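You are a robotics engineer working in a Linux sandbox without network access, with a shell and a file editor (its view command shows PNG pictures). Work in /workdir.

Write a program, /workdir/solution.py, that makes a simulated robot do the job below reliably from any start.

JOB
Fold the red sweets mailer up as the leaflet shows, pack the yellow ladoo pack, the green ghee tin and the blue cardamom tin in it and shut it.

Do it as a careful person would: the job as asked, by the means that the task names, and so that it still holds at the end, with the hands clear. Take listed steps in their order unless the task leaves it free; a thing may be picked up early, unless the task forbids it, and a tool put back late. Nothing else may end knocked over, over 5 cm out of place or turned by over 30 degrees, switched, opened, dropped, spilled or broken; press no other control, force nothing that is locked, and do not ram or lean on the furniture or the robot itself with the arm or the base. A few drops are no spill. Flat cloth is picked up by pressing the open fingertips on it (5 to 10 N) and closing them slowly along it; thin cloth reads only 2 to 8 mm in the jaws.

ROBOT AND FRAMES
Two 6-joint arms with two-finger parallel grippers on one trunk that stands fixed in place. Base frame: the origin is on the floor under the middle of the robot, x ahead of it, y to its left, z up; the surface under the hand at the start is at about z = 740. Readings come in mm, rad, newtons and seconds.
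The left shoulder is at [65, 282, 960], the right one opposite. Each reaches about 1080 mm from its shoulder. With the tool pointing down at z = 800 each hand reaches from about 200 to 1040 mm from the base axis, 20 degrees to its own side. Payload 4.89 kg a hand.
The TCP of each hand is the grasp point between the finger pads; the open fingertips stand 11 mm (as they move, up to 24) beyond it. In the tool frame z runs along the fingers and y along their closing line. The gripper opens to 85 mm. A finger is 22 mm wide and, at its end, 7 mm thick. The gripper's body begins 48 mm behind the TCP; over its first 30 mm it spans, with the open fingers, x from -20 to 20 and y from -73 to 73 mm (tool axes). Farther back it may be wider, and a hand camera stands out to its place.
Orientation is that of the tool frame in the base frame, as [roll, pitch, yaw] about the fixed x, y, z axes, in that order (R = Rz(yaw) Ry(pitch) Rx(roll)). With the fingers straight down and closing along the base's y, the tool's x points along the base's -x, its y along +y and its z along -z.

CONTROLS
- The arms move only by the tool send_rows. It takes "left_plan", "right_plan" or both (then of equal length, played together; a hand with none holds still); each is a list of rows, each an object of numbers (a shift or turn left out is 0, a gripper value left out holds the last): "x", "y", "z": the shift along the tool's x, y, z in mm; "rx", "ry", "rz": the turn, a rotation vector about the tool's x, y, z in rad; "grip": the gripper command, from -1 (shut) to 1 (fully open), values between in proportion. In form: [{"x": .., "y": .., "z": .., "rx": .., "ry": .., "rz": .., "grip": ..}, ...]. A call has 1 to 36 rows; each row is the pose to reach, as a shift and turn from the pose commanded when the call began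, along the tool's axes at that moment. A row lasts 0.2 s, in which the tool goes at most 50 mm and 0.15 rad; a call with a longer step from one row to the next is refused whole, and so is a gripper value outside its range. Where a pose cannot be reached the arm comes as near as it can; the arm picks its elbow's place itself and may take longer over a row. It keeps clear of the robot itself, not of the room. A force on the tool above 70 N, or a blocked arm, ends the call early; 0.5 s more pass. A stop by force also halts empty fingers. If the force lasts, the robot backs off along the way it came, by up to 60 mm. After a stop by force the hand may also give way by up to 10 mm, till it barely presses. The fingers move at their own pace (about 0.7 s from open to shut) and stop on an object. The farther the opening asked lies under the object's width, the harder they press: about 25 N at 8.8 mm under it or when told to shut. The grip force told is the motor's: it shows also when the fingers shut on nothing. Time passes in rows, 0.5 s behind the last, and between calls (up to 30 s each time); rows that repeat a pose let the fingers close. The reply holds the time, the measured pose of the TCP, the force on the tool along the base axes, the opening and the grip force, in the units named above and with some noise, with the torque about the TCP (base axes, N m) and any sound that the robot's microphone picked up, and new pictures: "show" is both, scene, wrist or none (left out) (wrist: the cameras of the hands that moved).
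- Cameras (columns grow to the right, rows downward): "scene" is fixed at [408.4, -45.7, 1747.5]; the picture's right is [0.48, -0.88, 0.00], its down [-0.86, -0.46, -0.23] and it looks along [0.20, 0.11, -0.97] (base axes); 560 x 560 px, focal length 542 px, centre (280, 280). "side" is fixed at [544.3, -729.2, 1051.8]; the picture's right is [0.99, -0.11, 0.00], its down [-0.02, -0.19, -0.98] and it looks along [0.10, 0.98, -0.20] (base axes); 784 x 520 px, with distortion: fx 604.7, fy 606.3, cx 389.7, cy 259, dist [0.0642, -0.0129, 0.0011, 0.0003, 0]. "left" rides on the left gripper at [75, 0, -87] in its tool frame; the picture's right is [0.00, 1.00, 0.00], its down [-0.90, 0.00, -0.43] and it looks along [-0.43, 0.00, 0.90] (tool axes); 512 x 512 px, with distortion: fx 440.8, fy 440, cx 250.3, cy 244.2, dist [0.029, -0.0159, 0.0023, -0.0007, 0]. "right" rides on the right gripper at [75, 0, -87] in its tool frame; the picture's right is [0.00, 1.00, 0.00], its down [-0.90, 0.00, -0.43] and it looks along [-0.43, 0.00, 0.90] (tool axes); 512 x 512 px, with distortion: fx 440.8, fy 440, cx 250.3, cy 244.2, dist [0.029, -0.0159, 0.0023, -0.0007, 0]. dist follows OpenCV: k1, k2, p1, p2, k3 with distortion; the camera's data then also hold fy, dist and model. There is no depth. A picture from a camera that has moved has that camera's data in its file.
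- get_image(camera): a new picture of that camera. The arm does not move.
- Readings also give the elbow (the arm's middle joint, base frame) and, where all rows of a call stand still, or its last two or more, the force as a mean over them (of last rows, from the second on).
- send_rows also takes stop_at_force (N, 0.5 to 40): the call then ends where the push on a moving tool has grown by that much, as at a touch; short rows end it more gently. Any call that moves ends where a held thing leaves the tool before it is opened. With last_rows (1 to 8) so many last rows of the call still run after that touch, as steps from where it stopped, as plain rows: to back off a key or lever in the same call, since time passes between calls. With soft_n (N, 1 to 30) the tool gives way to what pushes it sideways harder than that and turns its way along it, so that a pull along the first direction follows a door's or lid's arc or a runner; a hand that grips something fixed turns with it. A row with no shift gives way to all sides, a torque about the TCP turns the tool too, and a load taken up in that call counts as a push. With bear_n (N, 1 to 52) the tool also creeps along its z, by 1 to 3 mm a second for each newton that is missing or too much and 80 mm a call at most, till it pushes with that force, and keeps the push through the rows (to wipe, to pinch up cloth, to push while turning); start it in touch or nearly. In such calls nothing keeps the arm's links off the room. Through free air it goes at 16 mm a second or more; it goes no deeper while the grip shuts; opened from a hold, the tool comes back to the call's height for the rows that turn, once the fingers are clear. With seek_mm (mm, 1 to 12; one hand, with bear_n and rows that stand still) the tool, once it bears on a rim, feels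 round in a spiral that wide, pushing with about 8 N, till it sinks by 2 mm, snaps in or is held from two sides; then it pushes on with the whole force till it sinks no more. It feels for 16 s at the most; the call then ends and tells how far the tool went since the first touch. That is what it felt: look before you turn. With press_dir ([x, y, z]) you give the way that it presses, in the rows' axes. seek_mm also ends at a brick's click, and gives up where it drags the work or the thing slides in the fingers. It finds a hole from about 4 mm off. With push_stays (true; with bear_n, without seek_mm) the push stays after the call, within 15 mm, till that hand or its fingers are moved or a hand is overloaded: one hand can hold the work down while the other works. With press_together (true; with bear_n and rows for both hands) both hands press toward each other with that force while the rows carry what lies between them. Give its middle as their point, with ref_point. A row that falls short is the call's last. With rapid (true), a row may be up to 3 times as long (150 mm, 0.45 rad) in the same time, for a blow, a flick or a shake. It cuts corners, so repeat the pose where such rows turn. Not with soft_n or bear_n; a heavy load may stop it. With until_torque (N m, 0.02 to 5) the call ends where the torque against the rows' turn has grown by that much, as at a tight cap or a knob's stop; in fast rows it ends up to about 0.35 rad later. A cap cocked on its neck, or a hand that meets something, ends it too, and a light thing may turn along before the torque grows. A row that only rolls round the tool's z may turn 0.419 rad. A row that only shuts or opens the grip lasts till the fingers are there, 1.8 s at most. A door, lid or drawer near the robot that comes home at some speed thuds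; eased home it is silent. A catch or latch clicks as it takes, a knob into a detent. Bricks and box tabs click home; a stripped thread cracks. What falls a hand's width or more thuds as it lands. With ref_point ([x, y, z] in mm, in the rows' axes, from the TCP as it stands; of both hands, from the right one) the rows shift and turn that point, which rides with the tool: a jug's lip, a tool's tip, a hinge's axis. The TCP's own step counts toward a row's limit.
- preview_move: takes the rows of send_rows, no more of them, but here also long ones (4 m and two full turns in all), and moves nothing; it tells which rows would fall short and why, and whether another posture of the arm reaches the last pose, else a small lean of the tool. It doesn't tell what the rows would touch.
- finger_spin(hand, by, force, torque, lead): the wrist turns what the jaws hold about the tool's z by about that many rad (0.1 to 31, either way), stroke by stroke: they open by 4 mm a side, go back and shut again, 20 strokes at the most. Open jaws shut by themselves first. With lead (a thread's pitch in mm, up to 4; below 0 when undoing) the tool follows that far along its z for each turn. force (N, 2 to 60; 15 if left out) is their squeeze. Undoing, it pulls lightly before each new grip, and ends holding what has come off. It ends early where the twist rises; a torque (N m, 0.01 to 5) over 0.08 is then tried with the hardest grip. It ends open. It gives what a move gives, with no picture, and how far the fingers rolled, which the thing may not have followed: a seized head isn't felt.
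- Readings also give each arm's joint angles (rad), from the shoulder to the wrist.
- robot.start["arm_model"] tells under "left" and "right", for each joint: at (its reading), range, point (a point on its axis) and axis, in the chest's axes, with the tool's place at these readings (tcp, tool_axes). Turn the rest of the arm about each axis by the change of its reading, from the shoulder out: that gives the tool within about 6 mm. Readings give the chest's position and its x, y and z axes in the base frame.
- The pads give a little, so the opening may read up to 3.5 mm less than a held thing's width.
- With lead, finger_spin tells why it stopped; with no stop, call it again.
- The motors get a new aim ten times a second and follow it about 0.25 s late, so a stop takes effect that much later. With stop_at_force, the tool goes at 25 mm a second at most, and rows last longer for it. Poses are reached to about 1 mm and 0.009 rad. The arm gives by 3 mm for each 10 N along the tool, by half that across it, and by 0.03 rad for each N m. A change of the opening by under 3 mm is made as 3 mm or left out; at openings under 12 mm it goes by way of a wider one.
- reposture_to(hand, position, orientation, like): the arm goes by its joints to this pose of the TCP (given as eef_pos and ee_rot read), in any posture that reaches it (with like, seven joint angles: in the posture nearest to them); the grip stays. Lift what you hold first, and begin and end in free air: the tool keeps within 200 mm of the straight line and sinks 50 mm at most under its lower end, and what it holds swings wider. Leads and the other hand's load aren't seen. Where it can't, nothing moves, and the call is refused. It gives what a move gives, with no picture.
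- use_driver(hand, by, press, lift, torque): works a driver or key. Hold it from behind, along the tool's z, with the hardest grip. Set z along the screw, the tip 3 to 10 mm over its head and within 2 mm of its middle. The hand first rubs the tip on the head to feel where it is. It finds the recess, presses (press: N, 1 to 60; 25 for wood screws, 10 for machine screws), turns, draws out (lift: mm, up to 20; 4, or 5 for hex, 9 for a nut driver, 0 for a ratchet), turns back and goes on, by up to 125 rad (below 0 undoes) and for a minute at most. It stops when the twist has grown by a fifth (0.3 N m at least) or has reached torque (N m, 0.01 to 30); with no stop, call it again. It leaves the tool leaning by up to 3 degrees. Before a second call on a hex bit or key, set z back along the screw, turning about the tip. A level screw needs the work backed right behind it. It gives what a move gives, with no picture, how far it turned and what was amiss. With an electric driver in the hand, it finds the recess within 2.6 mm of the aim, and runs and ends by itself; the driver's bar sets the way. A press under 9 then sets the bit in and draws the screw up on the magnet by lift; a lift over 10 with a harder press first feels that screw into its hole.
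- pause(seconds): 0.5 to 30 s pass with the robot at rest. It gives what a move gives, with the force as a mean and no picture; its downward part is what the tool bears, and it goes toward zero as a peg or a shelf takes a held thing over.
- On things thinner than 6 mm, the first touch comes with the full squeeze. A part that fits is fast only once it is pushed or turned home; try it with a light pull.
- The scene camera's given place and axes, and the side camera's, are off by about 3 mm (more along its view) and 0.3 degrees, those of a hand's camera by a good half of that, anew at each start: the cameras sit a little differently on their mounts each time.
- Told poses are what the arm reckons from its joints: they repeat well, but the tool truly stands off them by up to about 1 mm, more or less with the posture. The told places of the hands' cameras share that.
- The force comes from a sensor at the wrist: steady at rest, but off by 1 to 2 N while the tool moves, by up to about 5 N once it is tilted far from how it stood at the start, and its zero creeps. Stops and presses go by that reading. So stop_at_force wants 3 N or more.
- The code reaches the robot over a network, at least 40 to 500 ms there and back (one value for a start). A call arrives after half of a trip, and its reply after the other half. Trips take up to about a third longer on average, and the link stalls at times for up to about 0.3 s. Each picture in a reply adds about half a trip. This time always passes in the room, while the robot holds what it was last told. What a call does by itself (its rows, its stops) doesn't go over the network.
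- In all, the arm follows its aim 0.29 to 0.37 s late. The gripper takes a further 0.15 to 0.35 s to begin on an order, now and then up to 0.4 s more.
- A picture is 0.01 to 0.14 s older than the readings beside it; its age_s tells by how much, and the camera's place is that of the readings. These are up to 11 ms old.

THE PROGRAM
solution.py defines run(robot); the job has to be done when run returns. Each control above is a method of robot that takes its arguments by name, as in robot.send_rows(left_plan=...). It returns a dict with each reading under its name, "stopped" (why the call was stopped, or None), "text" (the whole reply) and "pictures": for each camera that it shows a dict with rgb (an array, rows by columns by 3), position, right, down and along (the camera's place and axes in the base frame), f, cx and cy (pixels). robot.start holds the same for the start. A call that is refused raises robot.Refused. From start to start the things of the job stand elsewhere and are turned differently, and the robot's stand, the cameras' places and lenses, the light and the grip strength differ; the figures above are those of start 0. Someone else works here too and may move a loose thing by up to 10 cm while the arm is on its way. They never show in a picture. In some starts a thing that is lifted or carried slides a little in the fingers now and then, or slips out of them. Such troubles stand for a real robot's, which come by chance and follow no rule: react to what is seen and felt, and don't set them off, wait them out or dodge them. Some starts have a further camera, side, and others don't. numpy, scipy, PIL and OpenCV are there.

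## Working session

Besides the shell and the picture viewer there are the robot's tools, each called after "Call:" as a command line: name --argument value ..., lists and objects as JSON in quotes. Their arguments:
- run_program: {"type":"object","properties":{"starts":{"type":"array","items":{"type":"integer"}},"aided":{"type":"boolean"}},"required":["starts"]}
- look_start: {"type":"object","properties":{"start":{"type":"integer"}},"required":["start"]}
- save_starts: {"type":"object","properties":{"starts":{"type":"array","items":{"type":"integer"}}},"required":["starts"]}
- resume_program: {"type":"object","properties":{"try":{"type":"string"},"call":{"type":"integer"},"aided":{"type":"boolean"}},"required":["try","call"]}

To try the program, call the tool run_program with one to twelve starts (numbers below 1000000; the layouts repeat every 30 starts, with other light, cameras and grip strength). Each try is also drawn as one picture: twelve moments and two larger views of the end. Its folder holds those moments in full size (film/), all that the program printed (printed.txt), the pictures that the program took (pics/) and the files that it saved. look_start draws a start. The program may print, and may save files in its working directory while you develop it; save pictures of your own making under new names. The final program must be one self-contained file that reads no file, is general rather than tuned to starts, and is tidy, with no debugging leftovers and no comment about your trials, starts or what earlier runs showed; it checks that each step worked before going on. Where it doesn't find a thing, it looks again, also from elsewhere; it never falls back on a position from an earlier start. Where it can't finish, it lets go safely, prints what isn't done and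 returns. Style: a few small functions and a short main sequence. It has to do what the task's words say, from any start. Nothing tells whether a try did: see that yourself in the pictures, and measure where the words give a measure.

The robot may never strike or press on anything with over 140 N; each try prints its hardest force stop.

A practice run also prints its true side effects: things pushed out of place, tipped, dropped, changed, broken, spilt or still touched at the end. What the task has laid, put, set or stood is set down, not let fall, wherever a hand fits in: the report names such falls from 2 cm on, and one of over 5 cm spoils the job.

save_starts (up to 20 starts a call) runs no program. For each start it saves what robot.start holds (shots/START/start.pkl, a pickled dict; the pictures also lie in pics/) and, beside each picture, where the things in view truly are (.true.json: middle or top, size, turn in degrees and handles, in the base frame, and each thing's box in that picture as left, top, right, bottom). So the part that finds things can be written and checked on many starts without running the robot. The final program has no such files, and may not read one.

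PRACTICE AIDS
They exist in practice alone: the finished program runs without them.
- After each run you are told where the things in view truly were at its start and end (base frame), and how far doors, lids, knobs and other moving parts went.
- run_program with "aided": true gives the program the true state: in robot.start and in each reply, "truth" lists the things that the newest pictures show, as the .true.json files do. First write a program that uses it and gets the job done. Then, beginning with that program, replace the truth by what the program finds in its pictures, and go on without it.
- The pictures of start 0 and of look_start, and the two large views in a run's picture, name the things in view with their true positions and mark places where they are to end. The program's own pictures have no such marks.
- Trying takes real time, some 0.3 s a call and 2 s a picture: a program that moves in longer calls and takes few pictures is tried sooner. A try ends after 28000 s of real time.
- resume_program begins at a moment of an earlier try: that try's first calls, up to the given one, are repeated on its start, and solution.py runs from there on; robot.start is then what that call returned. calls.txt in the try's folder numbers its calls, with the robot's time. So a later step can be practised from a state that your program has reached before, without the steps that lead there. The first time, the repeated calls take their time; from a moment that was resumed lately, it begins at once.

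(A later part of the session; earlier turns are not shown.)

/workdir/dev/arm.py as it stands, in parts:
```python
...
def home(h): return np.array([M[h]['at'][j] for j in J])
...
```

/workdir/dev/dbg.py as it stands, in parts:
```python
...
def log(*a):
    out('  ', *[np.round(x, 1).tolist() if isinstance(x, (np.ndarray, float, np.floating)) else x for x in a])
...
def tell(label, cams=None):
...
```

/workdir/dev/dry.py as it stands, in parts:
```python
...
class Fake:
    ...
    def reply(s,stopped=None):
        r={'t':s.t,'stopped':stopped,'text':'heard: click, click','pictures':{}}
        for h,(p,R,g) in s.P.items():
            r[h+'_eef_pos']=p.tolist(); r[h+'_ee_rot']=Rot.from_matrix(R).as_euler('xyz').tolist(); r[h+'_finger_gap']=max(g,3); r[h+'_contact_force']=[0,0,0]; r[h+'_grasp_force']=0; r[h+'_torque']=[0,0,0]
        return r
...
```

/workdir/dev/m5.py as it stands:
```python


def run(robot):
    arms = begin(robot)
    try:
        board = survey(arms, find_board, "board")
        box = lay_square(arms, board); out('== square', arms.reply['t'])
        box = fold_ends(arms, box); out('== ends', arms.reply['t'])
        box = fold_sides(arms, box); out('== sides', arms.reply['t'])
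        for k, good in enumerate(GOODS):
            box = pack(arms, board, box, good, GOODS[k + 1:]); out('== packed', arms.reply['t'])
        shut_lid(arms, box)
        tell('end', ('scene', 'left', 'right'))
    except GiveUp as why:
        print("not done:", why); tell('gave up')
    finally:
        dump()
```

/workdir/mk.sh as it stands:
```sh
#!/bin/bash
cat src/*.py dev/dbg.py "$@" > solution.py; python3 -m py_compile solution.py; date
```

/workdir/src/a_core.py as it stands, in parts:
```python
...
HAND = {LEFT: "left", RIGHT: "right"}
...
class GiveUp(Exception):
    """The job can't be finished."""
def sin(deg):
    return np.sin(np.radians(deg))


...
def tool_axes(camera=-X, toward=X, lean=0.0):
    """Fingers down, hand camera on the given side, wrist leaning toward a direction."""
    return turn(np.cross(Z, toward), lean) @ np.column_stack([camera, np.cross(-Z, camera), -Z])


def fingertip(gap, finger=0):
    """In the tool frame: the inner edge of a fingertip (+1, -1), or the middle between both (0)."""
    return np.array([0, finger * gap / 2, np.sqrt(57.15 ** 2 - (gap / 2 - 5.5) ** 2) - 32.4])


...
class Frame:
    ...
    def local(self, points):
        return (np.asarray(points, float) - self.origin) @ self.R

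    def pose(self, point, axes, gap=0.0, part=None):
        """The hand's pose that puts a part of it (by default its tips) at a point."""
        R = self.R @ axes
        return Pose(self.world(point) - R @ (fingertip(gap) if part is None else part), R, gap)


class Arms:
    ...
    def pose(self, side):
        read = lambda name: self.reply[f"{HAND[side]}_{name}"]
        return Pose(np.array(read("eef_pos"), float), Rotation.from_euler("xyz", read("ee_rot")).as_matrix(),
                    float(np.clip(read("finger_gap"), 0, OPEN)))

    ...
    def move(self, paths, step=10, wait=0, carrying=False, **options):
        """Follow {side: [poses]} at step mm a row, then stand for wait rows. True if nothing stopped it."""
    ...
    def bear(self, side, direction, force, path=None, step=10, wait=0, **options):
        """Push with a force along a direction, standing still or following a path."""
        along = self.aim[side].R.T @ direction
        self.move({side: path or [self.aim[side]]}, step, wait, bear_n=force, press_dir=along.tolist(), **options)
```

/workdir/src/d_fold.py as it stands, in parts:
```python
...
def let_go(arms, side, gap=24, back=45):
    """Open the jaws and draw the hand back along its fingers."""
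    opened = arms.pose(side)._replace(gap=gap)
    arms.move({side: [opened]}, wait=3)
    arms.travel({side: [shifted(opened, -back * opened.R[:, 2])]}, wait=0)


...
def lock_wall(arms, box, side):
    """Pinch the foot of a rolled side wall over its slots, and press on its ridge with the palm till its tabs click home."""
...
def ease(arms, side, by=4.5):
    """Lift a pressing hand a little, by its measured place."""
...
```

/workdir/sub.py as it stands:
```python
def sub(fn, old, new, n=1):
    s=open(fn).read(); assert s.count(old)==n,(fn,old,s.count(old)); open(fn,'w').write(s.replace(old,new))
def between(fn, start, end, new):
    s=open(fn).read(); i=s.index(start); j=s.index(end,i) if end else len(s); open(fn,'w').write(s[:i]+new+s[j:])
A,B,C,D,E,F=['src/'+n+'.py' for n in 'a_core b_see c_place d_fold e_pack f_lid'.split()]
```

Call:
resume_program --try "045_start5" --call 212 --aided true

```text
start 5: the program ran to its end; ended at 458 s after 18 calls; force stops 0; side effects: mailer right front ear is still touched; mailer right back ear is still touched; mailer left side is still touched; mailer left roll is still touched; mailer left inner is still touched; picture: runs/050_start5/film.png
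truly, at the start (base frame, mm): red sweets mailer middle [439.0, 138.0, 753.0], turned -90.0 degrees; yellow ladoo pack middle [607.0, -160.0, 770.0], turned 36.0 degrees; red sweets mailer inside top [443.0, 138.0, 755.0], turned -90.0 degrees; green ghee tin middle [496.0, -148.0, 770.0], turned 122.0 degrees; blue cardamom tin middle [432.0, -302.0, 759.0], turned 179.0 degrees; red sweets mailer back wall middle [529.0, 139.0, 753.0], turned to -0.0 degrees (shut 90.0, open 0.0); red sweets mailer lid middle [618.0, 139.0, 753.0], turned to 0.0 degrees (shut 90.0, open 0.0); red sweets mailer left back ear middle [527.0, 255.0, 753.0], turned to 0.0 degrees (shut 90.0, open 0.0); red sweets mailer left lid wing middle [618.0, 245.0, 753.0], turned to 0.0 degrees (shut 90.0, open 0.0); pale packing board middle [522.0, 64.0, 746.0], turned -90.0 degrees; red sweets mailer right inner wall middle [440.0, -56.0, 753.0], turned to -0.0 degrees (shut 90.0, open 0.0); red sweets mailer right back ear middle [529.0, 22.0, 753.0], turned to 0.0 degrees (shut 90.0, open 0.0); red sweets mailer left outer wall middle [438.0, 263.0, 753.0], turned to 0.0 degrees (shut 90.0, open 0.0); red sweets mailer right lid wing middle [620.0, 34.0, 753.0], turned to 0.0 degrees (shut 90.0, open 0.0); red sweets mailer tuck flap middle [703.0, 140.0, 753.0], turned to 0.0 degrees (shut 90.0, open 0.0); red sweets mailer right wall top middle [440.0, -22.0, 753.0], turned to -0.0 degrees (shut 90.0, open 0.0)
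truly, at the end (base frame, mm): red sweets mailer middle [478.0, 136.0, 753.0], turned -82.0 degrees; yellow ladoo pack middle [607.0, -160.0, 770.0], turned 36.0 degrees; red sweets mailer inside top [482.0, 137.0, 755.0], turned -82.0 degrees; green ghee tin middle [513.0, -212.0, 770.0], turned 122.0 degrees; blue cardamom tin middle [432.0, -302.0, 759.0], turned 179.0 degrees; red sweets mailer left outer wall middle [465.0, 229.0, 785.0], turned to 89.8 degrees (shut 90.0, open 0.0); red sweets mailer left inner wall middle [466.0, 222.0, 788.0], turned to 108.4 degrees (shut 90.0, open 0.0); red sweets mailer left front ear middle [432.0, 221.0, 785.0], turned to 89.6 degrees (shut 90.0, open 0.0); red sweets mailer left wall top middle [466.0, 226.0, 818.0], turned to 69.8 degrees (shut 90.0, open 0.0); red sweets mailer right front ear middle [457.0, 45.0, 785.0], turned to 94.6 degrees (shut 90.0, open 0.0); red sweets mailer right back ear middle [525.0, 52.0, 785.0], turned to 90.0 degrees (shut 90.0, open 0.0); red sweets mailer right outer wall middle [496.0, 13.0, 754.0], turned to 0.8 degrees (shut 90.0, open 0.0); pale packing board middle [523.0, 63.0, 746.0], turned -90.0 degrees; red sweets mailer right wall top middle [501.0, -22.0, 754.0], turned to 0.0 degrees (shut 90.0, open 0.0); red sweets mailer right lid wing middle [575.0, 44.0, 871.0], turned to 0.0 degrees (shut 90.0, open 0.0); red sweets mailer front wall middle [418.0, 128.0, 785.0], turned to 87.2 degrees (shut 90.0, open 0.0)
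truly, parts that move: red sweets mailer back wall turns from 90 (shut) to 0 (open) degrees: -0 at the start, -0 to 86.8 on the way, 86.8 at the end; red sweets mailer lid turns from 90 (shut) to 0 (open) degrees: 0 at the start, 0 to 0 on the way, 0 at the end; red sweets mailer left back ear turns from 90 (shut) to 0 (open) degrees: 0 at the start, 0 to 0 on the way, 0 at the end; red sweets mailer left lid wing turns from 90 (shut) to 0 (open) degrees: 0 at the start, 0 to 0 on the way, 0 at the end; red sweets mailer right inner wall turns from 90 (shut) to 0 (open) degrees: -0 at the start, -0 to -0 on the way, -0 at the end; red sweets mailer right back ear turns from 90 (shut) to 0 (open) degrees: 0 at the start, 0 to 94.2 on the way, 90 at the end; red sweets mailer left outer wall turns from 90 (shut) to 0 (open) degrees: 0 at the start, 0 to 90.4 on the way, 89.8 at the end; red sweets mailer right lid wing turns from 90 (shut) to 0 (open) degrees: 0 at the start, 0 to 0 on the way, 0 at the end
not done: the left wall is not locked
```

```bash
cd /workdir && cut -c1-170 runs/050_start5/log.txt
```

```text
   ease 4.5 [1.9, 2.2, 8.7]
   ease 4.0 [0.6, 1.0, 6.3]
   ease 3.3 [0.3, 0.8, 4.4]
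   ease 2.1 [0.2, 0.6, 4.3]
[219] 16: M[475,137,755] y-81.0 t1 bw=87 lfe=90 liw=127 low=90 lwt=42 rbe=90 rfe=95 | L[-1,1,0] R[0,1,6]
   pinch 12.4 6.3
[221] pinched: M[478,137,757] y-82.0 t2 fw=88 lfe=90 liw=122 low=90 lwt=54 rbe=91 rfe=96 row=2 | L[-2,-2,-3] R[0,1,6]
   ridge [-0.3, -0.4, 4.4] 11.6 0
[223] pressed: M[478,137,753] y-82.0 t0 fw=87 lfe=90 liw=112 low=90 lwt=66 rbe=90 rfe=95 | L[-2,1,15] R[0,1,5]
   ridge [-0.3, -0.4, 3.6] 12.0 0
[225] pressed: M[478,136,753] y-82.0 t0 fw=87 lfe=90 liw=109 low=90 lwt=70 rbe=90 rfe=95 | L[-3,2,33] R[0,1,5]
   ridge [-0.6, -0.1, 3.0] 12.0 0
[227] pressed: M[478,136,753] y-82.0 t0 fw=87 lfe=90 liw=108 low=90 lwt=70 rbe=90 rfe=95 | L[-3,2,48] R[0,1,5]
[230] gave up: M[478,136,753] y-82.0 t0 fw=87 lfe=90 liw=108 low=90 lwt=70 rbe=90 rfe=95 | L[-3,2,48] R[0,1,5]
mounts {-1: [0.26, 1.4, -6.92, 0.57, -0.53, 0.58], 1: [-0.52, 0.93, -2.72, -1.37, -0.37, -0.14]}
```

```bash
cd /workdir && python3 - <<'E'
from sub import *
between(D,'def lock_wall(','def ease(','''def lock_wall(arms, box, side):
    """Pinch the foot of a rolled side wall over its slots, and press on its ridge with the palm till its tabs click home."""
    def at(gap, lean=0, z=6.5):
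        return box.pose((8 + lean * 0.45, side * (95 - max(gap, 10)), z + 11 * sin(lean)), tool_axes(-X, -X, lean), gap, fingertip(max(gap, 10), -side))

    clicks = arms.clicks
    arms.move({side: [at(gap) for gap in (37, 30, 23, 16) for _ in range(3)] + [at(16, 0, 13), at(16, 0, 13), at(0, 0, 13)]}, wait=4)
    log("pinch", arms.pose(side).gap, arms.reply[HAND[side] + "_grasp_force"])
    tell("pinched")
    for z in (8, 3, -2):
        arms.move({side: [at(0, 0, z)]}, step=2, wait=2)
        log(z, box.local(arms.pose(side).p) - box.local(at(0, 0, 0).p), arms.pose(side).gap, arms.clicks - clicks)
        tell("down")
    arms.move({side: [at(0, 0, 4)] + [at(17, 0, 4)] * 4 + [at(17, 0, 12), at(17, 45, 20), at(17, 45, 20)]}, wait=1)
    tell("leaned")
    arms.move({side: [at(0, 45, 20)]}, wait=4)
    log("pinch", arms.pose(side).gap, arms.reply[HAND[side] + "_grasp_force"])
    tell("pinched")
    for force in (20, 35, 50):
        arms.bear(side, -Z, force, wait=6)
        log("ridge", box.local(arms.pose(side).p) - box.local(at(0, 45, 0).p), arms.pose(side).gap, arms.clicks - clicks)
        tell("pressed")
        if arms.clicks >= clicks + 2:
            break
    else:
        raise GiveUp(f"the {HAND[side]} wall is not locked")
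    let_go(arms, side, 22, 70)
    tell("let go")


''')
E
./mk.sh dev/m5.py; python3 -m dev.dry6 | grep "lock" | sort | uniq -c; ./mk.sh dev/m6.py
```

```text
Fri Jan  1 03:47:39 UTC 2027
     21        fold_sides>lock_wall arms=27(box/link)
      3        fold_sides>lock_wall>let_go Lq3=-0
      1        fold_sides>lock_wall>let_go Lq3=1
      1        fold_sides>lock_wall>let_go Lq3=2
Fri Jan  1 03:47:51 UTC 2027
```

Call:
resume_program --try "045_start5" --call 212 --aided true

```text
start 5: the program ran to its end; ended at 905 s after 229 calls; force stops 0; side effects: none; picture: runs/051_start5/film.png
truly, at the start (base frame, mm): red sweets mailer middle [439.0, 138.0, 753.0], turned -90.0 degrees; yellow ladoo pack middle [607.0, -160.0, 770.0], turned 36.0 degrees; red sweets mailer inside top [443.0, 138.0, 755.0], turned -90.0 degrees; green ghee tin middle [496.0, -148.0, 770.0], turned 122.0 degrees; blue cardamom tin middle [432.0, -302.0, 759.0], turned 179.0 degrees; red sweets mailer back wall middle [529.0, 139.0, 753.0], turned to -0.0 degrees (shut 90.0, open 0.0); red sweets mailer lid middle [618.0, 139.0, 753.0], turned to 0.0 degrees (shut 90.0, open 0.0); red sweets mailer left back ear middle [527.0, 255.0, 753.0], turned to 0.0 degrees (shut 90.0, open 0.0); red sweets mailer left lid wing middle [618.0, 245.0, 753.0], turned to 0.0 degrees (shut 90.0, open 0.0); pale packing board middle [522.0, 64.0, 746.0], turned -90.0 degrees; red sweets mailer right inner wall middle [440.0, -56.0, 753.0], turned to -0.0 degrees (shut 90.0, open 0.0); red sweets mailer right back ear middle [529.0, 22.0, 753.0], turned to 0.0 degrees (shut 90.0, open 0.0); red sweets mailer left outer wall middle [438.0, 263.0, 753.0], turned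 to 0.0 degrees (shut 90.0, open 0.0); red sweets mailer right lid wing middle [620.0, 34.0, 753.0], turned to 0.0 degrees (shut 90.0, open 0.0); red sweets mailer tuck flap middle [703.0, 140.0, 753.0], turned to 0.0 degrees (shut 90.0, open 0.0); red sweets mailer right wall top middle [440.0, -22.0, 753.0], turned to -0.0 degrees (shut 90.0, open 0.0)
truly, at the end (base frame, mm): yellow ladoo pack middle [567.0, 117.0, 773.0], turned -1.0 degrees; green ghee tin middle [564.0, 167.0, 773.0], turned 119.0 degrees; blue cardamom tin middle [546.0, 63.0, 775.0], turned 178.0 degrees; red sweets mailer right wall top middle [568.0, 27.0, 817.0], turned to 81.2 degrees (shut 90.0, open 0.0); red sweets mailer left wall top middle [569.0, 208.0, 816.0], turned to 91.9 degrees (shut 90.0, open 0.0); red sweets mailer right outer wall middle [568.0, 24.0, 785.0], turned to 89.6 degrees (shut 90.0, open 0.0); red sweets mailer right lid wing middle [569.0, 35.0, 791.0], turned to 89.0 degrees (shut 90.0, open 0.0); red sweets mailer right inner wall middle [568.0, 31.0, 787.0], turned to 98.1 degrees (shut 90.0, open 0.0); red sweets mailer right front ear middle [535.0, 28.0, 784.0], turned to 89.5 degrees (shut 90.0, open 0.0); red sweets mailer left outer wall middle [569.0, 211.0, 785.0], turned to 89.6 degrees (shut 90.0, open 0.0); red sweets mailer right back ear middle [600.0, 27.0, 783.0], turned to 89.5 degrees (shut 90.0, open 0.0); red sweets mailer left lid wing middle [569.0, 200.0, 791.0], turned to 89.0 degrees (shut 90.0, open 0.0); red sweets mailer left inner wall middle [569.0, 204.0, 785.0], turned to 87.4 degrees (shut 90.0, open 0.0); red sweets mailer lid middle [569.0, 117.0, 814.0], turned to 91.2 degrees (shut 90.0, open 0.0); pale packing board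 middle [523.0, 63.0, 746.0], turned -90.0 degrees; red sweets mailer tuck flap middle [512.0, 118.0, 784.0], turned to 88.4 degrees (shut 90.0, open 0.0)
truly, parts that move: red sweets mailer back wall turns from 90 (shut) to 0 (open) degrees: -0 at the start, -0 to 91.2 on the way, 91.1 at the end; red sweets mailer lid turns from 90 (shut) to 0 (open) degrees: 0 at the start, -20.3 to 91.2 on the way, 91.2 at the end; red sweets mailer left back ear turns from 90 (shut) to 0 (open) degrees: 0 at the start, 0 to 0 on the way, 0 at the end; red sweets mailer left lid wing turns from 90 (shut) to 0 (open) degrees: 0 at the start, -0.5 to 96.6 on the way, 89 at the end; red sweets mailer right inner wall turns from 90 (shut) to 0 (open) degrees: -0 at the start, -0 to 109.2 on the way, 98.1 at the end; red sweets mailer right back ear turns from 90 (shut) to 0 (open) degrees: 0 at the start, 0 to 94.2 on the way, 89.5 at the end; red sweets mailer left outer wall turns from 90 (shut) to 0 (open) degrees: 0 at the start, 0 to 90.4 on the way, 89.6 at the end; red sweets mailer right lid wing turns from 90 (shut) to 0 (open) degrees: 0 at the start, -0.9 to 95.4 on the way, 89 at the end
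```

```bash
cd /workdir && cut -c1-170 runs/051_start5/log.txt | tail -n +5
```

```text
   pinch 10.4 15.1
[219] pinched: M[476,136,758] y-80.0 t3 bw=87 lfe=90 liw=121 low=90 lwt=58 rbe=92 rfe=97 row=3 | L[-1,2,-2] R[0,0,6]
   8 [0.6, 0.1, 7.1] 10.0 0
[221] down: M[476,135,756] y-80.0 t1 bw=87 lfe=90 liw=120 low=90 lwt=60 rbe=92 rfe=97 | L[-1,1,-1] R[1,1,6]
   3 [0.0, -0.5, 2.5] 9.6 0
[223] down: M[476,134,754] y-80.0 t0 bw=87 lfe=90 liw=119 low=90 lwt=60 rbe=92 rfe=97 | L[-1,2,0] R[1,1,5]
   -2 [0.0, -0.5, 2.5] 9.6 0
[225] down: M[476,134,753] y-80.0 t0 bw=87 lfe=90 liw=119 low=90 lwt=60 rbe=92 rfe=97 | L[-4,1,14] R[1,1,5]
[227] leaned: M[477,134,753] y-80.0 t0 bw=87 lfe=90 liw=122 low=90 lwt=48 rbe=92 rfe=97 | L[-1,-3,0] R[0,1,5]
   pinch 9.2 20.8
[229] pinched: M[477,135,754] y-80.0 t0 bw=87 lfe=90 liw=121 low=90 lwt=58 rbe=91 rfe=96 | L[-2,-4,-1] R[0,1,5]
   ridge [0.1, -0.3, 18.2] 9.6 0
[231] pressed: M[477,135,753] y-80.0 t0 bw=87 lfe=90 liw=119 low=90 lwt=61 rbe=91 rfe=96 | L[-1,-1,17] R[0,1,5]
   ridge [0.0, -0.2, 16.1] 9.6 0
[233] pressed: M[477,135,753] y-80.0 t0 bw=87 lfe=90 liw=104 low=90 lwt=76 rbe=91 rfe=96 | L[0,0,32] R[1,1,4]
   msg[234]: heard: click, click
   ridge [-0.8, -0.1, 12.6] 10.0 2
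[235] pressed: M[477,135,753] y-80.0 t0 bw=88 lfe=90 liw=87 low=90 lwt=93 rbe=91 rfe=96 | L[2,-1,46] R[0,1,4]
[238] let go: M[476,135,753] y-80.0 t0 fw=89 lfe=90 liw=86 low=90 lwt=93 rbe=90 rfe=96 | L[-1,-3,-2] R[0,1,4]
   fit 97.4 [41.9, 33.1]
   [246] Frame((475.0,135.4,752),10.25) error -1.0 0.4 0.2
   loosen 5.1 [-0.3, 2.2, -0.0]
[254] lifted: M[476,135,753] y-80.0 t0 bw=88 fw=89 lfe=90 liw=86 low=90 lwt=93 rbe=90 rfe=96 riw=16 rwt=33 | L[0,1,27] R[2,-4,2]
[257] loose: M[476,135,753] y-80.0 t0 bw=88 fw=89 lfe=90 liw=86 low=90 lwt=93 rfe=96 riw=3 rwt=13 | L[0,1,28] R[0,1,0]
[259] hooked: M[476,135,753] y-80.0 t0 bw=88 fw=89 lfe=90 liw=86 low=90 lwt=93 rbe=90 rfe=96 riw=12 row=11 rwt=29 | L[0,0,27] R[0,-1,0]
   gap 3.2
[261] pinched: M[476,135,753] y-80.0 t0 bw=88 fw=89 lfe=90 liw=86 low=90 lwt=93 rbe=90 rfe=96 riw=19 row=13 rwt=32 | L[0,0,27] R[-1,5,-1]
[263] 45: M[476,135,753] y-80.0 t0 bw=88 fw=89 lfe=90 liw=86 low=90 lwt=93 rbe=90 riw=12 row=46 rwt=24 | L[0,0,27] R[0,0,-2]
[265] 87: M[476,135,753] y-80.0 t0 bw=88 fw=89 lfe=90 liw=86 low=90 lwt=93 rfe=96 riw=3 row=88 rwt=10 | L[0,0,27] R[0,-2,-3]
[271] 70: M[476,135,753] y-80.0 t0 bw=88 fw=89 lfe=90 liw=86 low=90 lwt=93 rbe=90 rfe=96 riw=19 row=90 rwt=45 | L[1,0,27] R[-1,0,2]
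[273] low: M[476,135,753] y-80.0 t0 fw=89 lfe=90 liw=86 low=90 lwt=93 rbe=91 rfe=94 riw=46 row=90 rwt=99 | L[0,0,27] R[0,-2,6]
   pinch 9.2 20.4
[275] pinched: M[476,135,753] y-80.0 t0 fw=89 lfe=90 liw=86 low=90 lwt=93 rbe=90 rfe=90 riw=109 row=90 rwt=71 | L[0,1,27] R[-1,-2,-4]
   8 [-0.2, -0.8, 12.2] 9.2 0
[277] down: M[476,135,753] y-80.0 t0 fw=89 lfe=90 liw=86 low=90 lwt=93 rbe=90 rfe=90 riw=109 row=90 rwt=72 | L[1,1,27] R[-3,-4,7]
   3 [-0.1, -0.7, 12.0] 9.2 0
[279] down: M[476,135,753] y-80.0 t0 fw=89 lfe=90 liw=86 low=90 lwt=93 rbe=90 rfe=90 riw=106 row=90 rwt=74 | L[1,1,26] R[-6,-6,19]
   msg[280]: heard: click, click
   -2 [0.6, -0.7, 8.4] 9.2 2
[281] down: M[476,135,753] y-80.0 t0 fw=89 lfe=90 liw=86 low=90 lwt=93 rbe=90 rfe=90 riw=100 row=90 rwt=80 | L[1,1,26] R[-5,-6,23]
[283] leaned: M[476,136,753] y-80.0 t0 fw=89 lfe=90 liw=86 low=90 lwt=93 rbe=90 rfe=90 riw=99 row=90 rwt=81 | L[1,2,28] R[2,-1,-1]
   pinch 9.6 20.9
[285] pinched: M[476,136,753] y-80.0 t0 fw=89 lfe=90 liw=86 low=90 lwt=93 rbe=90 rfe=90 riw=99 row=90 rwt=81 | L[1,3,27] R[3,-2,1]
   ridge [0.2, -0.3, 20.3] 9.6 2
[287] pressed: M[476,136,753] y-80.0 t0 fw=89 lfe=90 liw=86 low=90 lwt=93 rbe=90 rfe=90 riw=99 row=90 rwt=81 | L[2,3,26] R[3,-3,17]
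[290] let go: M[476,136,753] y-80.0 t0 bw=89 fw=89 lfe=90 liw=86 low=90 lwt=93 rbe=90 rfe=90 riw=98 row=90 rwt=81 | L[1,3,27] R[2,0,-1]
   fit 96.9 [24.0, 38.0]
   [294] Frame((477.7,136.8,752),10.45) error 1.7 0.8 0.4
   good 20.3 [606.9, -159.0, 770.0] 0.0
   gap 45.6
[306] over: M[476,136,753] y-80.0 t0 bw=89 fw=89 lfe=90 liw=86 low=90 lwt=93 lid=-17 rbe=90 rfe=90 riw=98 row=90 | L[0,0,0] R[0,1,-1]
   down [0.6, -0.2, 0.3] [0.3, 0.8, 0.3]
[311] put: M[476,136,753] y-80.0 t0 bw=89 fw=89 lfe=90 liw=86 low=90 lwt=93 lid=-17 rbe=90 rfe=90 riw=98 row=90 | L[0,0,0] R[0,1,0]
   fit 100.0 [26.0, 38.0]
   [314] Frame((478.3,137.0,752),10.11) error 2.3 1.0 0.1
   covered 30.4
== packed 631.5
   good 15.6 [513.3, -211.4, 770.0] 0.0
   gap 45.2
[326] over: M[476,136,753] y-80.0 t0 bw=89 fw=89 lfe=90 liw=86 low=90 lwt=93 lid=-17 riw=98 row=90 rwt=81 | L[0,1,0] R[0,1,-1]
   down [0.4, -0.7, 0.6] [0.5, 1.1, 0.3]
[331] put: M[477,136,753] y-80.0 t0 bw=89 fw=89 lfe=90 liw=86 low=90 lwt=93 lid=-17 rbe=90 riw=98 row=90 rwt=81 | L[0,0,0] R[0,1,0]
   fit 98.4 [25.0, 38.0]
   [334] Frame((479.0,137.6,752),9.93) error 2.0 1.6 -0.1
   covered 0.0
== packed 677.5
   good 28.9 [432.8, -297.5, 755.2] 14.5
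   good 29.3 [432.7, -297.6, 755.5] 14.1
   gap 38.8
[353] over: M[477,136,753] y-80.0 t0 bw=89 fw=89 lfe=90 liw=86 low=90 lwt=93 lid=-17 rfe=90 rwt=81 | L[0,0,0] R[0,1,0]
   down [-0.4, -0.1, 1.1] [0.0, 0.7, 0.0]
[358] put: M[477,136,753] y-80.0 t0 bw=89 fw=89 lfe=90 liw=86 low=90 lwt=93 lid=-17 rfe=90 rwt=81 | L[0,0,0] R[0,0,0]
   good 28.1 [429.1, -252.5, 767.0] 0.0
   gap 39.2
[370] over: M[477,136,753] y-80.0 t0 bw=89 fw=89 liw=86 lwt=93 lid=-17 rbe=90 rfe=90 riw=98 row=90 | L[0,0,0] R[0,0,-1]
   down [0.2, 0.1, -0.2] [0.6, 0.7, 0.5]
[375] put: M[477,136,753] y-80.0 t0 bw=89 fw=89 liw=86 lwt=93 lid=-17 rbe=90 rfe=90 riw=98 row=90 | L[0,0,0] R[0,1,-1]
   fit 100.0 [26.0, 38.0]
   [378] Frame((479.0,137.5,752),9.92) error 2.0 1.5 -0.1
   covered 55.0
== packed 781.3
   fit 98.4 [25.0, 38.0]
   [382] Frame((480.3,136.5,752),10.02) error 3.3 0.5 0.0
   gap 9.6
[385] pinched: M[477,136,753] y-80.0 t0 bw=89 fw=89 liw=87 low=90 lwt=93 lid=-17 rfe=90 riw=98 rwt=81 | L[-1,1,1] R[0,1,0]
[387] slid: M[550,120,754] y-90.0 t0 bw=89 fw=89 liw=87 low=90 lwt=93 lid=-17 riw=98 rwt=81 | L[-1,0,0] R[0,1,0]
   fit 98.4 [25.0, 38.0]
   [392] Frame((553.3,119.3,752),-0.48) error 3.3 -0.7 -0.5
   gap 2.8
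[396] pinched: M[550,120,753] y-90.0 t0 bw=89 lwt=92 lid=-20 rbe=90 rfe=90 riw=98 row=90 rwt=81 | L[-1,1,2] R[0,1,0]
[398] 104: M[564,119,754] y-91.0 t0 bw=89 fw=89 liw=87 low=90 lwt=92 lid=-15 riw=98 rwt=81 tf=100 | L[0,-8,4] R[0,1,0]
[400] off: M[564,119,753] y-91.0 t0 bw=90 lwt=92 lid=-18 rbe=90 rfe=90 riw=98 row=90 rwt=81 tf=52 | L[0,-2,-1] R[0,0,0]
   fit 75.0 [14.0, 34.0]
   fit 100.0 [23.0, 38.0]
   [406] Frame((567.9,118.6,752),-0.46) error 3.9 -0.4 0.5
   gap 3.2 3.2
[410] pinched: M[567,119,753] y-91.0 t0 liw=87 low=90 lwt=92 rbe=90 riw=98 row=90 rwt=81 tf=52 | L[1,0,1] R[0,0,0]
[412] rolled: M[569,120,753] y-91.0 t0 liw=87 llw=97 low=90 lwt=92 lid=-2 rbe=90 riw=98 rlw=95 row=90 rwt=81 tf=52 | L[-1,0,0] R[1,-2,0]
[414] sunk: M[570,119,753] y-91.0 t0 liw=87 llw=96 low=90 lwt=92 lid=40 rfe=90 riw=98 rlw=95 row=90 rwt=81 tf=52 | L[-1,-4,0] R[3,-1,2]
[417] R off: M[569,119,753] y-92.0 t0 fw=90 liw=87 llw=97 low=90 lwt=92 lid=40 rfe=90 rlw=88 row=90 rwt=81 tf=52 | L[-1,-4,1] R[3,-1,-1]
[420] R on top: M[569,119,753] y-92.0 t0 fw=90 liw=87 llw=96 low=90 lwt=92 lid=40 rfe=90 riw=98 rlw=88 rwt=81 tf=52 | L[-2,-5,0] R[-2,2,1]
[423] L off: M[568,118,753] y-91.0 t0 bw=91 fw=90 liw=87 llw=87 low=90 lwt=92 lid=39 riw=98 rlw=88 rwt=81 tf=56 | L[-1,-5,-1] R[-2,1,2]
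[427] backstop: M[567,118,753] y-91.0 t0 bw=91 fw=90 liw=87 llw=88 low=90 lwt=92 lid=51 rbe=90 rlw=88 rwt=81 tf=65 | L[2,1,2] R[0,1,2]
   msg[428]: stopped in row 13 (right hand): the held thing left the tool; the commanded pose is now the measured one
[429] 114: M[570,118,753] y-90.0 t0 bw=91 fw=90 liw=87 llw=88 low=90 lwt=92 lid=52 rfe=90 rlw=88 rwt=81 tf=116 | L[4,1,1] R[-1,0,2]
[431] 70: M[571,118,753] y-90.0 t0 bw=91 fw=90 liw=87 llw=88 lwt=92 lid=68 rfe=90 riw=98 rlw=88 rwt=81 tf=119 | L[4,1,1] R[0,-1,2]
[433] open: M[568,117,753] y-90.0 t0 bw=91 fw=90 liw=87 llw=89 low=90 lwt=92 lid=71 rfe=90 rlw=89 rwt=81 tf=103 | L[2,1,2] R[0,1,2]
[435] 86: M[568,117,753] y-90.0 t0 bw=91 fw=90 llw=89 lwt=92 lid=84 rfe=90 riw=98 rlw=89 rwt=81 tf=95 | L[2,2,2] R[0,0,3]
[437] home: M[568,117,753] y-90.0 t0 bw=91 fw=89 llw=89 lid=91 rfe=90 riw=98 rlw=89 row=90 rwt=81 tf=88 | L[2,1,2] R[0,0,5]
[441] end: M[568,117,753] y-90.0 t0 liw=87 llw=89 low=90 lwt=92 lid=91 rbe=90 rfe=90 riw=98 rlw=89 row=90 rwt=81 tf=88 | L[0,0,0] R[0,1,0]
mounts {-1: [0.26, 1.4, -6.92, 0.57, -0.53, 0.58], 1: [-0.52, 0.93, -2.72, -1.37, -0.37, -0.14]}
```

```bash
cd /workdir && cat mk.sh sub.py && wc -l src/*.py dev/dbg.py dev/m5.py && cat src/a_core.py
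```

```text
#!/bin/bash
cat src/*.py dev/dbg.py "$@" > solution.py; python3 -m py_compile solution.py; date
def sub(fn, old, new, n=1):
    s=open(fn).read(); assert s.count(old)==n,(fn,old,s.count(old)); open(fn,'w').write(s.replace(old,new))
def between(fn, start, end, new):
    s=open(fn).read(); i=s.index(start); j=s.index(end,i) if end else len(s); open(fn,'w').write(s[:i]+new+s[j:])
A,B,C,D,E,F=['src/'+n+'.py' for n in 'a_core b_see c_place d_fold e_pack f_lid'.split()]
  176 src/a_core.py
  185 src/b_see.py
   86 src/c_place.py
  294 src/d_fold.py
  125 src/e_pack.py
  117 src/f_lid.py
   49 dev/dbg.py
   17 dev/m5.py
 1049 total
"""Fold the red sweets mailer, pack the three goods in it and shut it.

Lengths are in mm, angles in degrees, forces in N. The mailer's frame has its
origin on the board under the middle of the floor panel, X toward the lid,
Y to the left and Z up. A side is +1 (left) or -1 (right).
"""
import re
from collections import namedtuple

import cv2
import numpy as np
from scipy.ndimage import map_coordinates
from scipy.optimize import least_squares
from scipy.spatial.transform import Rotation

LEFT, RIGHT = 1, -1
HAND = {LEFT: "left", RIGHT: "right"}
X, Y, Z = np.eye(3)
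OPEN = 85.0
CLEAR = 130          # TCP height over the board that clears the tray's walls
TABLE, BOARD = 740.0, 752.0      # heights of their tops
STIFFNESS = 3.2      # N per mm of an arm that pushes on something rigid

Pose = namedtuple("Pose", "p R gap")


class GiveUp(Exception):
    """The job can't be finished."""


def sin(deg):
    return np.sin(np.radians(deg))


def cos(deg):
    return np.cos(np.radians(deg))


def unit(v):
    return np.asarray(v, float) / np.linalg.norm(v)


def turn(axis, deg):
    return Rotation.from_rotvec(unit(axis) * np.radians(deg)).as_matrix()


def wrap(deg, period=360):
    return (deg + period / 2) % period - period / 2


def tool_axes(camera=-X, toward=X, lean=0.0):
    """Fingers down, hand camera on the given side, wrist leaning toward a direction."""
    return turn(np.cross(Z, toward), lean) @ np.column_stack([camera, np.cross(-Z, camera), -Z])


def fingertip(gap, finger=0):
    """In the tool frame: the inner edge of a fingertip (+1, -1), or the middle between both (0)."""
    return np.array([0, finger * gap / 2, np.sqrt(57.15 ** 2 - (gap / 2 - 5.5) ** 2) - 32.4])


def shifted(pose, by):
    return pose._replace(p=pose.p + by)


class Frame:
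    """An upright frame, given in the base frame."""

    def __init__(self, origin, yaw):
        self.origin, self.yaw, self.R = np.array(origin, float), yaw, turn(Z, yaw)

    def world(self, points):
        return np.asarray(points, float) @ self.R.T + self.origin

    def local(self, points):
        return (np.asarray(points, float) - self.origin) @ self.R

    def pose(self, point, axes, gap=0.0, part=None):
        """The hand's pose that puts a part of it (by default its tips) at a point."""
        R = self.R @ axes
        return Pose(self.world(point) - R @ (fingertip(gap) if part is None else part), R, gap)


class Arms:
    """Sends paths of absolute poses and keeps track of what was commanded."""

    def __init__(self, robot):
        self.robot, self.reply = robot, robot.start
        self.aim = {s: self.pose(s) for s in HAND}
        self.mount = {s: np.zeros(6) for s in HAND}      # corrections to the hand cameras: shift, and turn in mrad
        self.clicks = 0

    def look(self, side):
        return View(self.robot.get_image(camera=HAND[side])["pictures"][HAND[side]], self.mount[side])

    def pose(self, side):
        read = lambda name: self.reply[f"{HAND[side]}_{name}"]
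        return Pose(np.array(read("eef_pos"), float), Rotation.from_euler("xyz", read("ee_rot")).as_matrix(),
                    float(np.clip(read("finger_gap"), 0, OPEN)))

    def force(self, side):
        name = HAND[side]
        return np.array(self.reply.get(f"{name}_mean force", self.reply[f"{name}_contact_force"]), float)

    def _steps(self, paths, step):
        """Cut the paths into rows of the same number for all hands."""
        rows = {s: [self.aim[s]] for s in paths}
        for goals in zip(*paths.values()):
            legs = {s: (rows[s][-1], b, Rotation.from_matrix(rows[s][-1].R.T @ b.R)) for s, b in zip(paths, goals)}
            n = max(int(max(np.linalg.norm(b.p - a.p) / step, spin.magnitude() / 0.14) - 1e-3) + 1
                    for a, b, spin in legs.values())
            for s, (a, b, spin) in legs.items():
                rows[s] += [Pose(a.p + (b.p - a.p) * k / n, a.R @ Rotation.from_rotvec(spin.as_rotvec() * k / n).as_matrix(), b.gap)
                            for k in range(1, n + 1)]
        return {s: r[1:] for s, r in rows.items()}

    def _plan(self, side, poses):
        p, R, _ = self.aim[side]
        return [dict(zip(("x", "y", "z", "rx", "ry", "rz", "grip"), map(float, (
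            *R.T @ (q.p - p), *Rotation.from_matrix(R.T @ q.R).as_rotvec(), 2 * q.gap / OPEN - 1)))) for q in poses]

    def move(self, paths, step=10, wait=0, carrying=False, **options):
        """Follow {side: [poses]} at step mm a row, then stand for wait rows. True if nothing stopped it."""
        rows = {s: r + r[-1:] * wait for s, r in self._steps(paths, step).items()}
        while any(rows.values()):
            part = {s: r[:36] for s, r in rows.items()}
            self.reply = self.robot.send_rows(**{f"{HAND[s]}_plan": self._plan(s, r) for s, r in part.items()}, **options)
            stop = self.reply["stopped"]
            self.clicks += self.reply["text"].count("click")
            if "out of reach" in self.reply["text"]:
                self.aim.update({s: self.pose(s) for s in part})
                raise GiveUp("a hand can't reach its place")
            for s, r in part.items():
                self.aim[s] = self.pose(s)._replace(gap=r[-1].gap) if stop or "bear_n" in options else r[-1]
            if stop and (carrying or "left the tool" not in stop):
                return False
            done = int(re.search(r"stopped in row (\d+)", self.reply["text"]).group(1)) if stop else 36
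            rows = {s: r[done:] for s, r in rows.items()}
            if stop and any(rows.values()):
                rows = self._steps(rows, step)
        return True

    def travel(self, paths, step=45, wait=1):
        """Move through free air, and take up from the pose that was reached."""
        if not self.move(paths, step, wait):
            raise GiveUp(f"a hand was stopped on its way ({self.reply['stopped']})")
        for s in paths:
            self.aim[s] = self.pose(s)._replace(gap=self.aim[s].gap)

    def hop(self, goals, height=CLEAR, wait=1):
        """Bring hands to {side: pose}: straight up to a height over the board, across, and straight down."""
        above = lambda pose: shifted(pose, Z * max(0, BOARD + height - pose.p[2]))
        heading = lambda pose: np.degrees(np.arctan2(-pose.R[1, 0], -pose.R[0, 0]))
        paths = {s: [above(self.aim[s]), above(goal), goal] for s, goal in goals.items()}
        if any(abs(heading(a) - heading(b)) > 150 for a, b, _ in paths.values()):    # roll away from the wrist's limit
            paths = {s: [a, Pose((a.p + b.p) / 2, tool_axes(), b.gap), b, c] for s, (a, b, c) in paths.items()}
        self.travel(paths, wait=wait)

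    def touch(self, side, way, force=3.0, step=1.5):
        """Move by a vector until the hand meets something. True if it did."""
        return not self.move({side: [shifted(self.aim[side], way)]}, step, stop_at_force=force)

    def lean_on(self, side, direction, force, idle, first, tries=7):
        """Step along a direction until the hand, at rest, pushes with about a force. Returns the push."""
        step = first
        for _ in range(tries):
            self.move({side: [shifted(self.aim[side], step * direction)]}, wait=2)
            push = (idle - self.force(side)) @ direction
            if abs(push - force) < 1:
                break
            step = min(1.5, (force - push) / STIFFNESS)
        return push

    def bear(self, side, direction, force, path=None, step=10, wait=0, **options):
        """Push with a force along a direction, standing still or following a path."""
        along = self.aim[side].R.T @ direction
        self.move({side: path or [self.aim[side]]}, step, wait, bear_n=force, press_dir=along.tolist(), **options)
```

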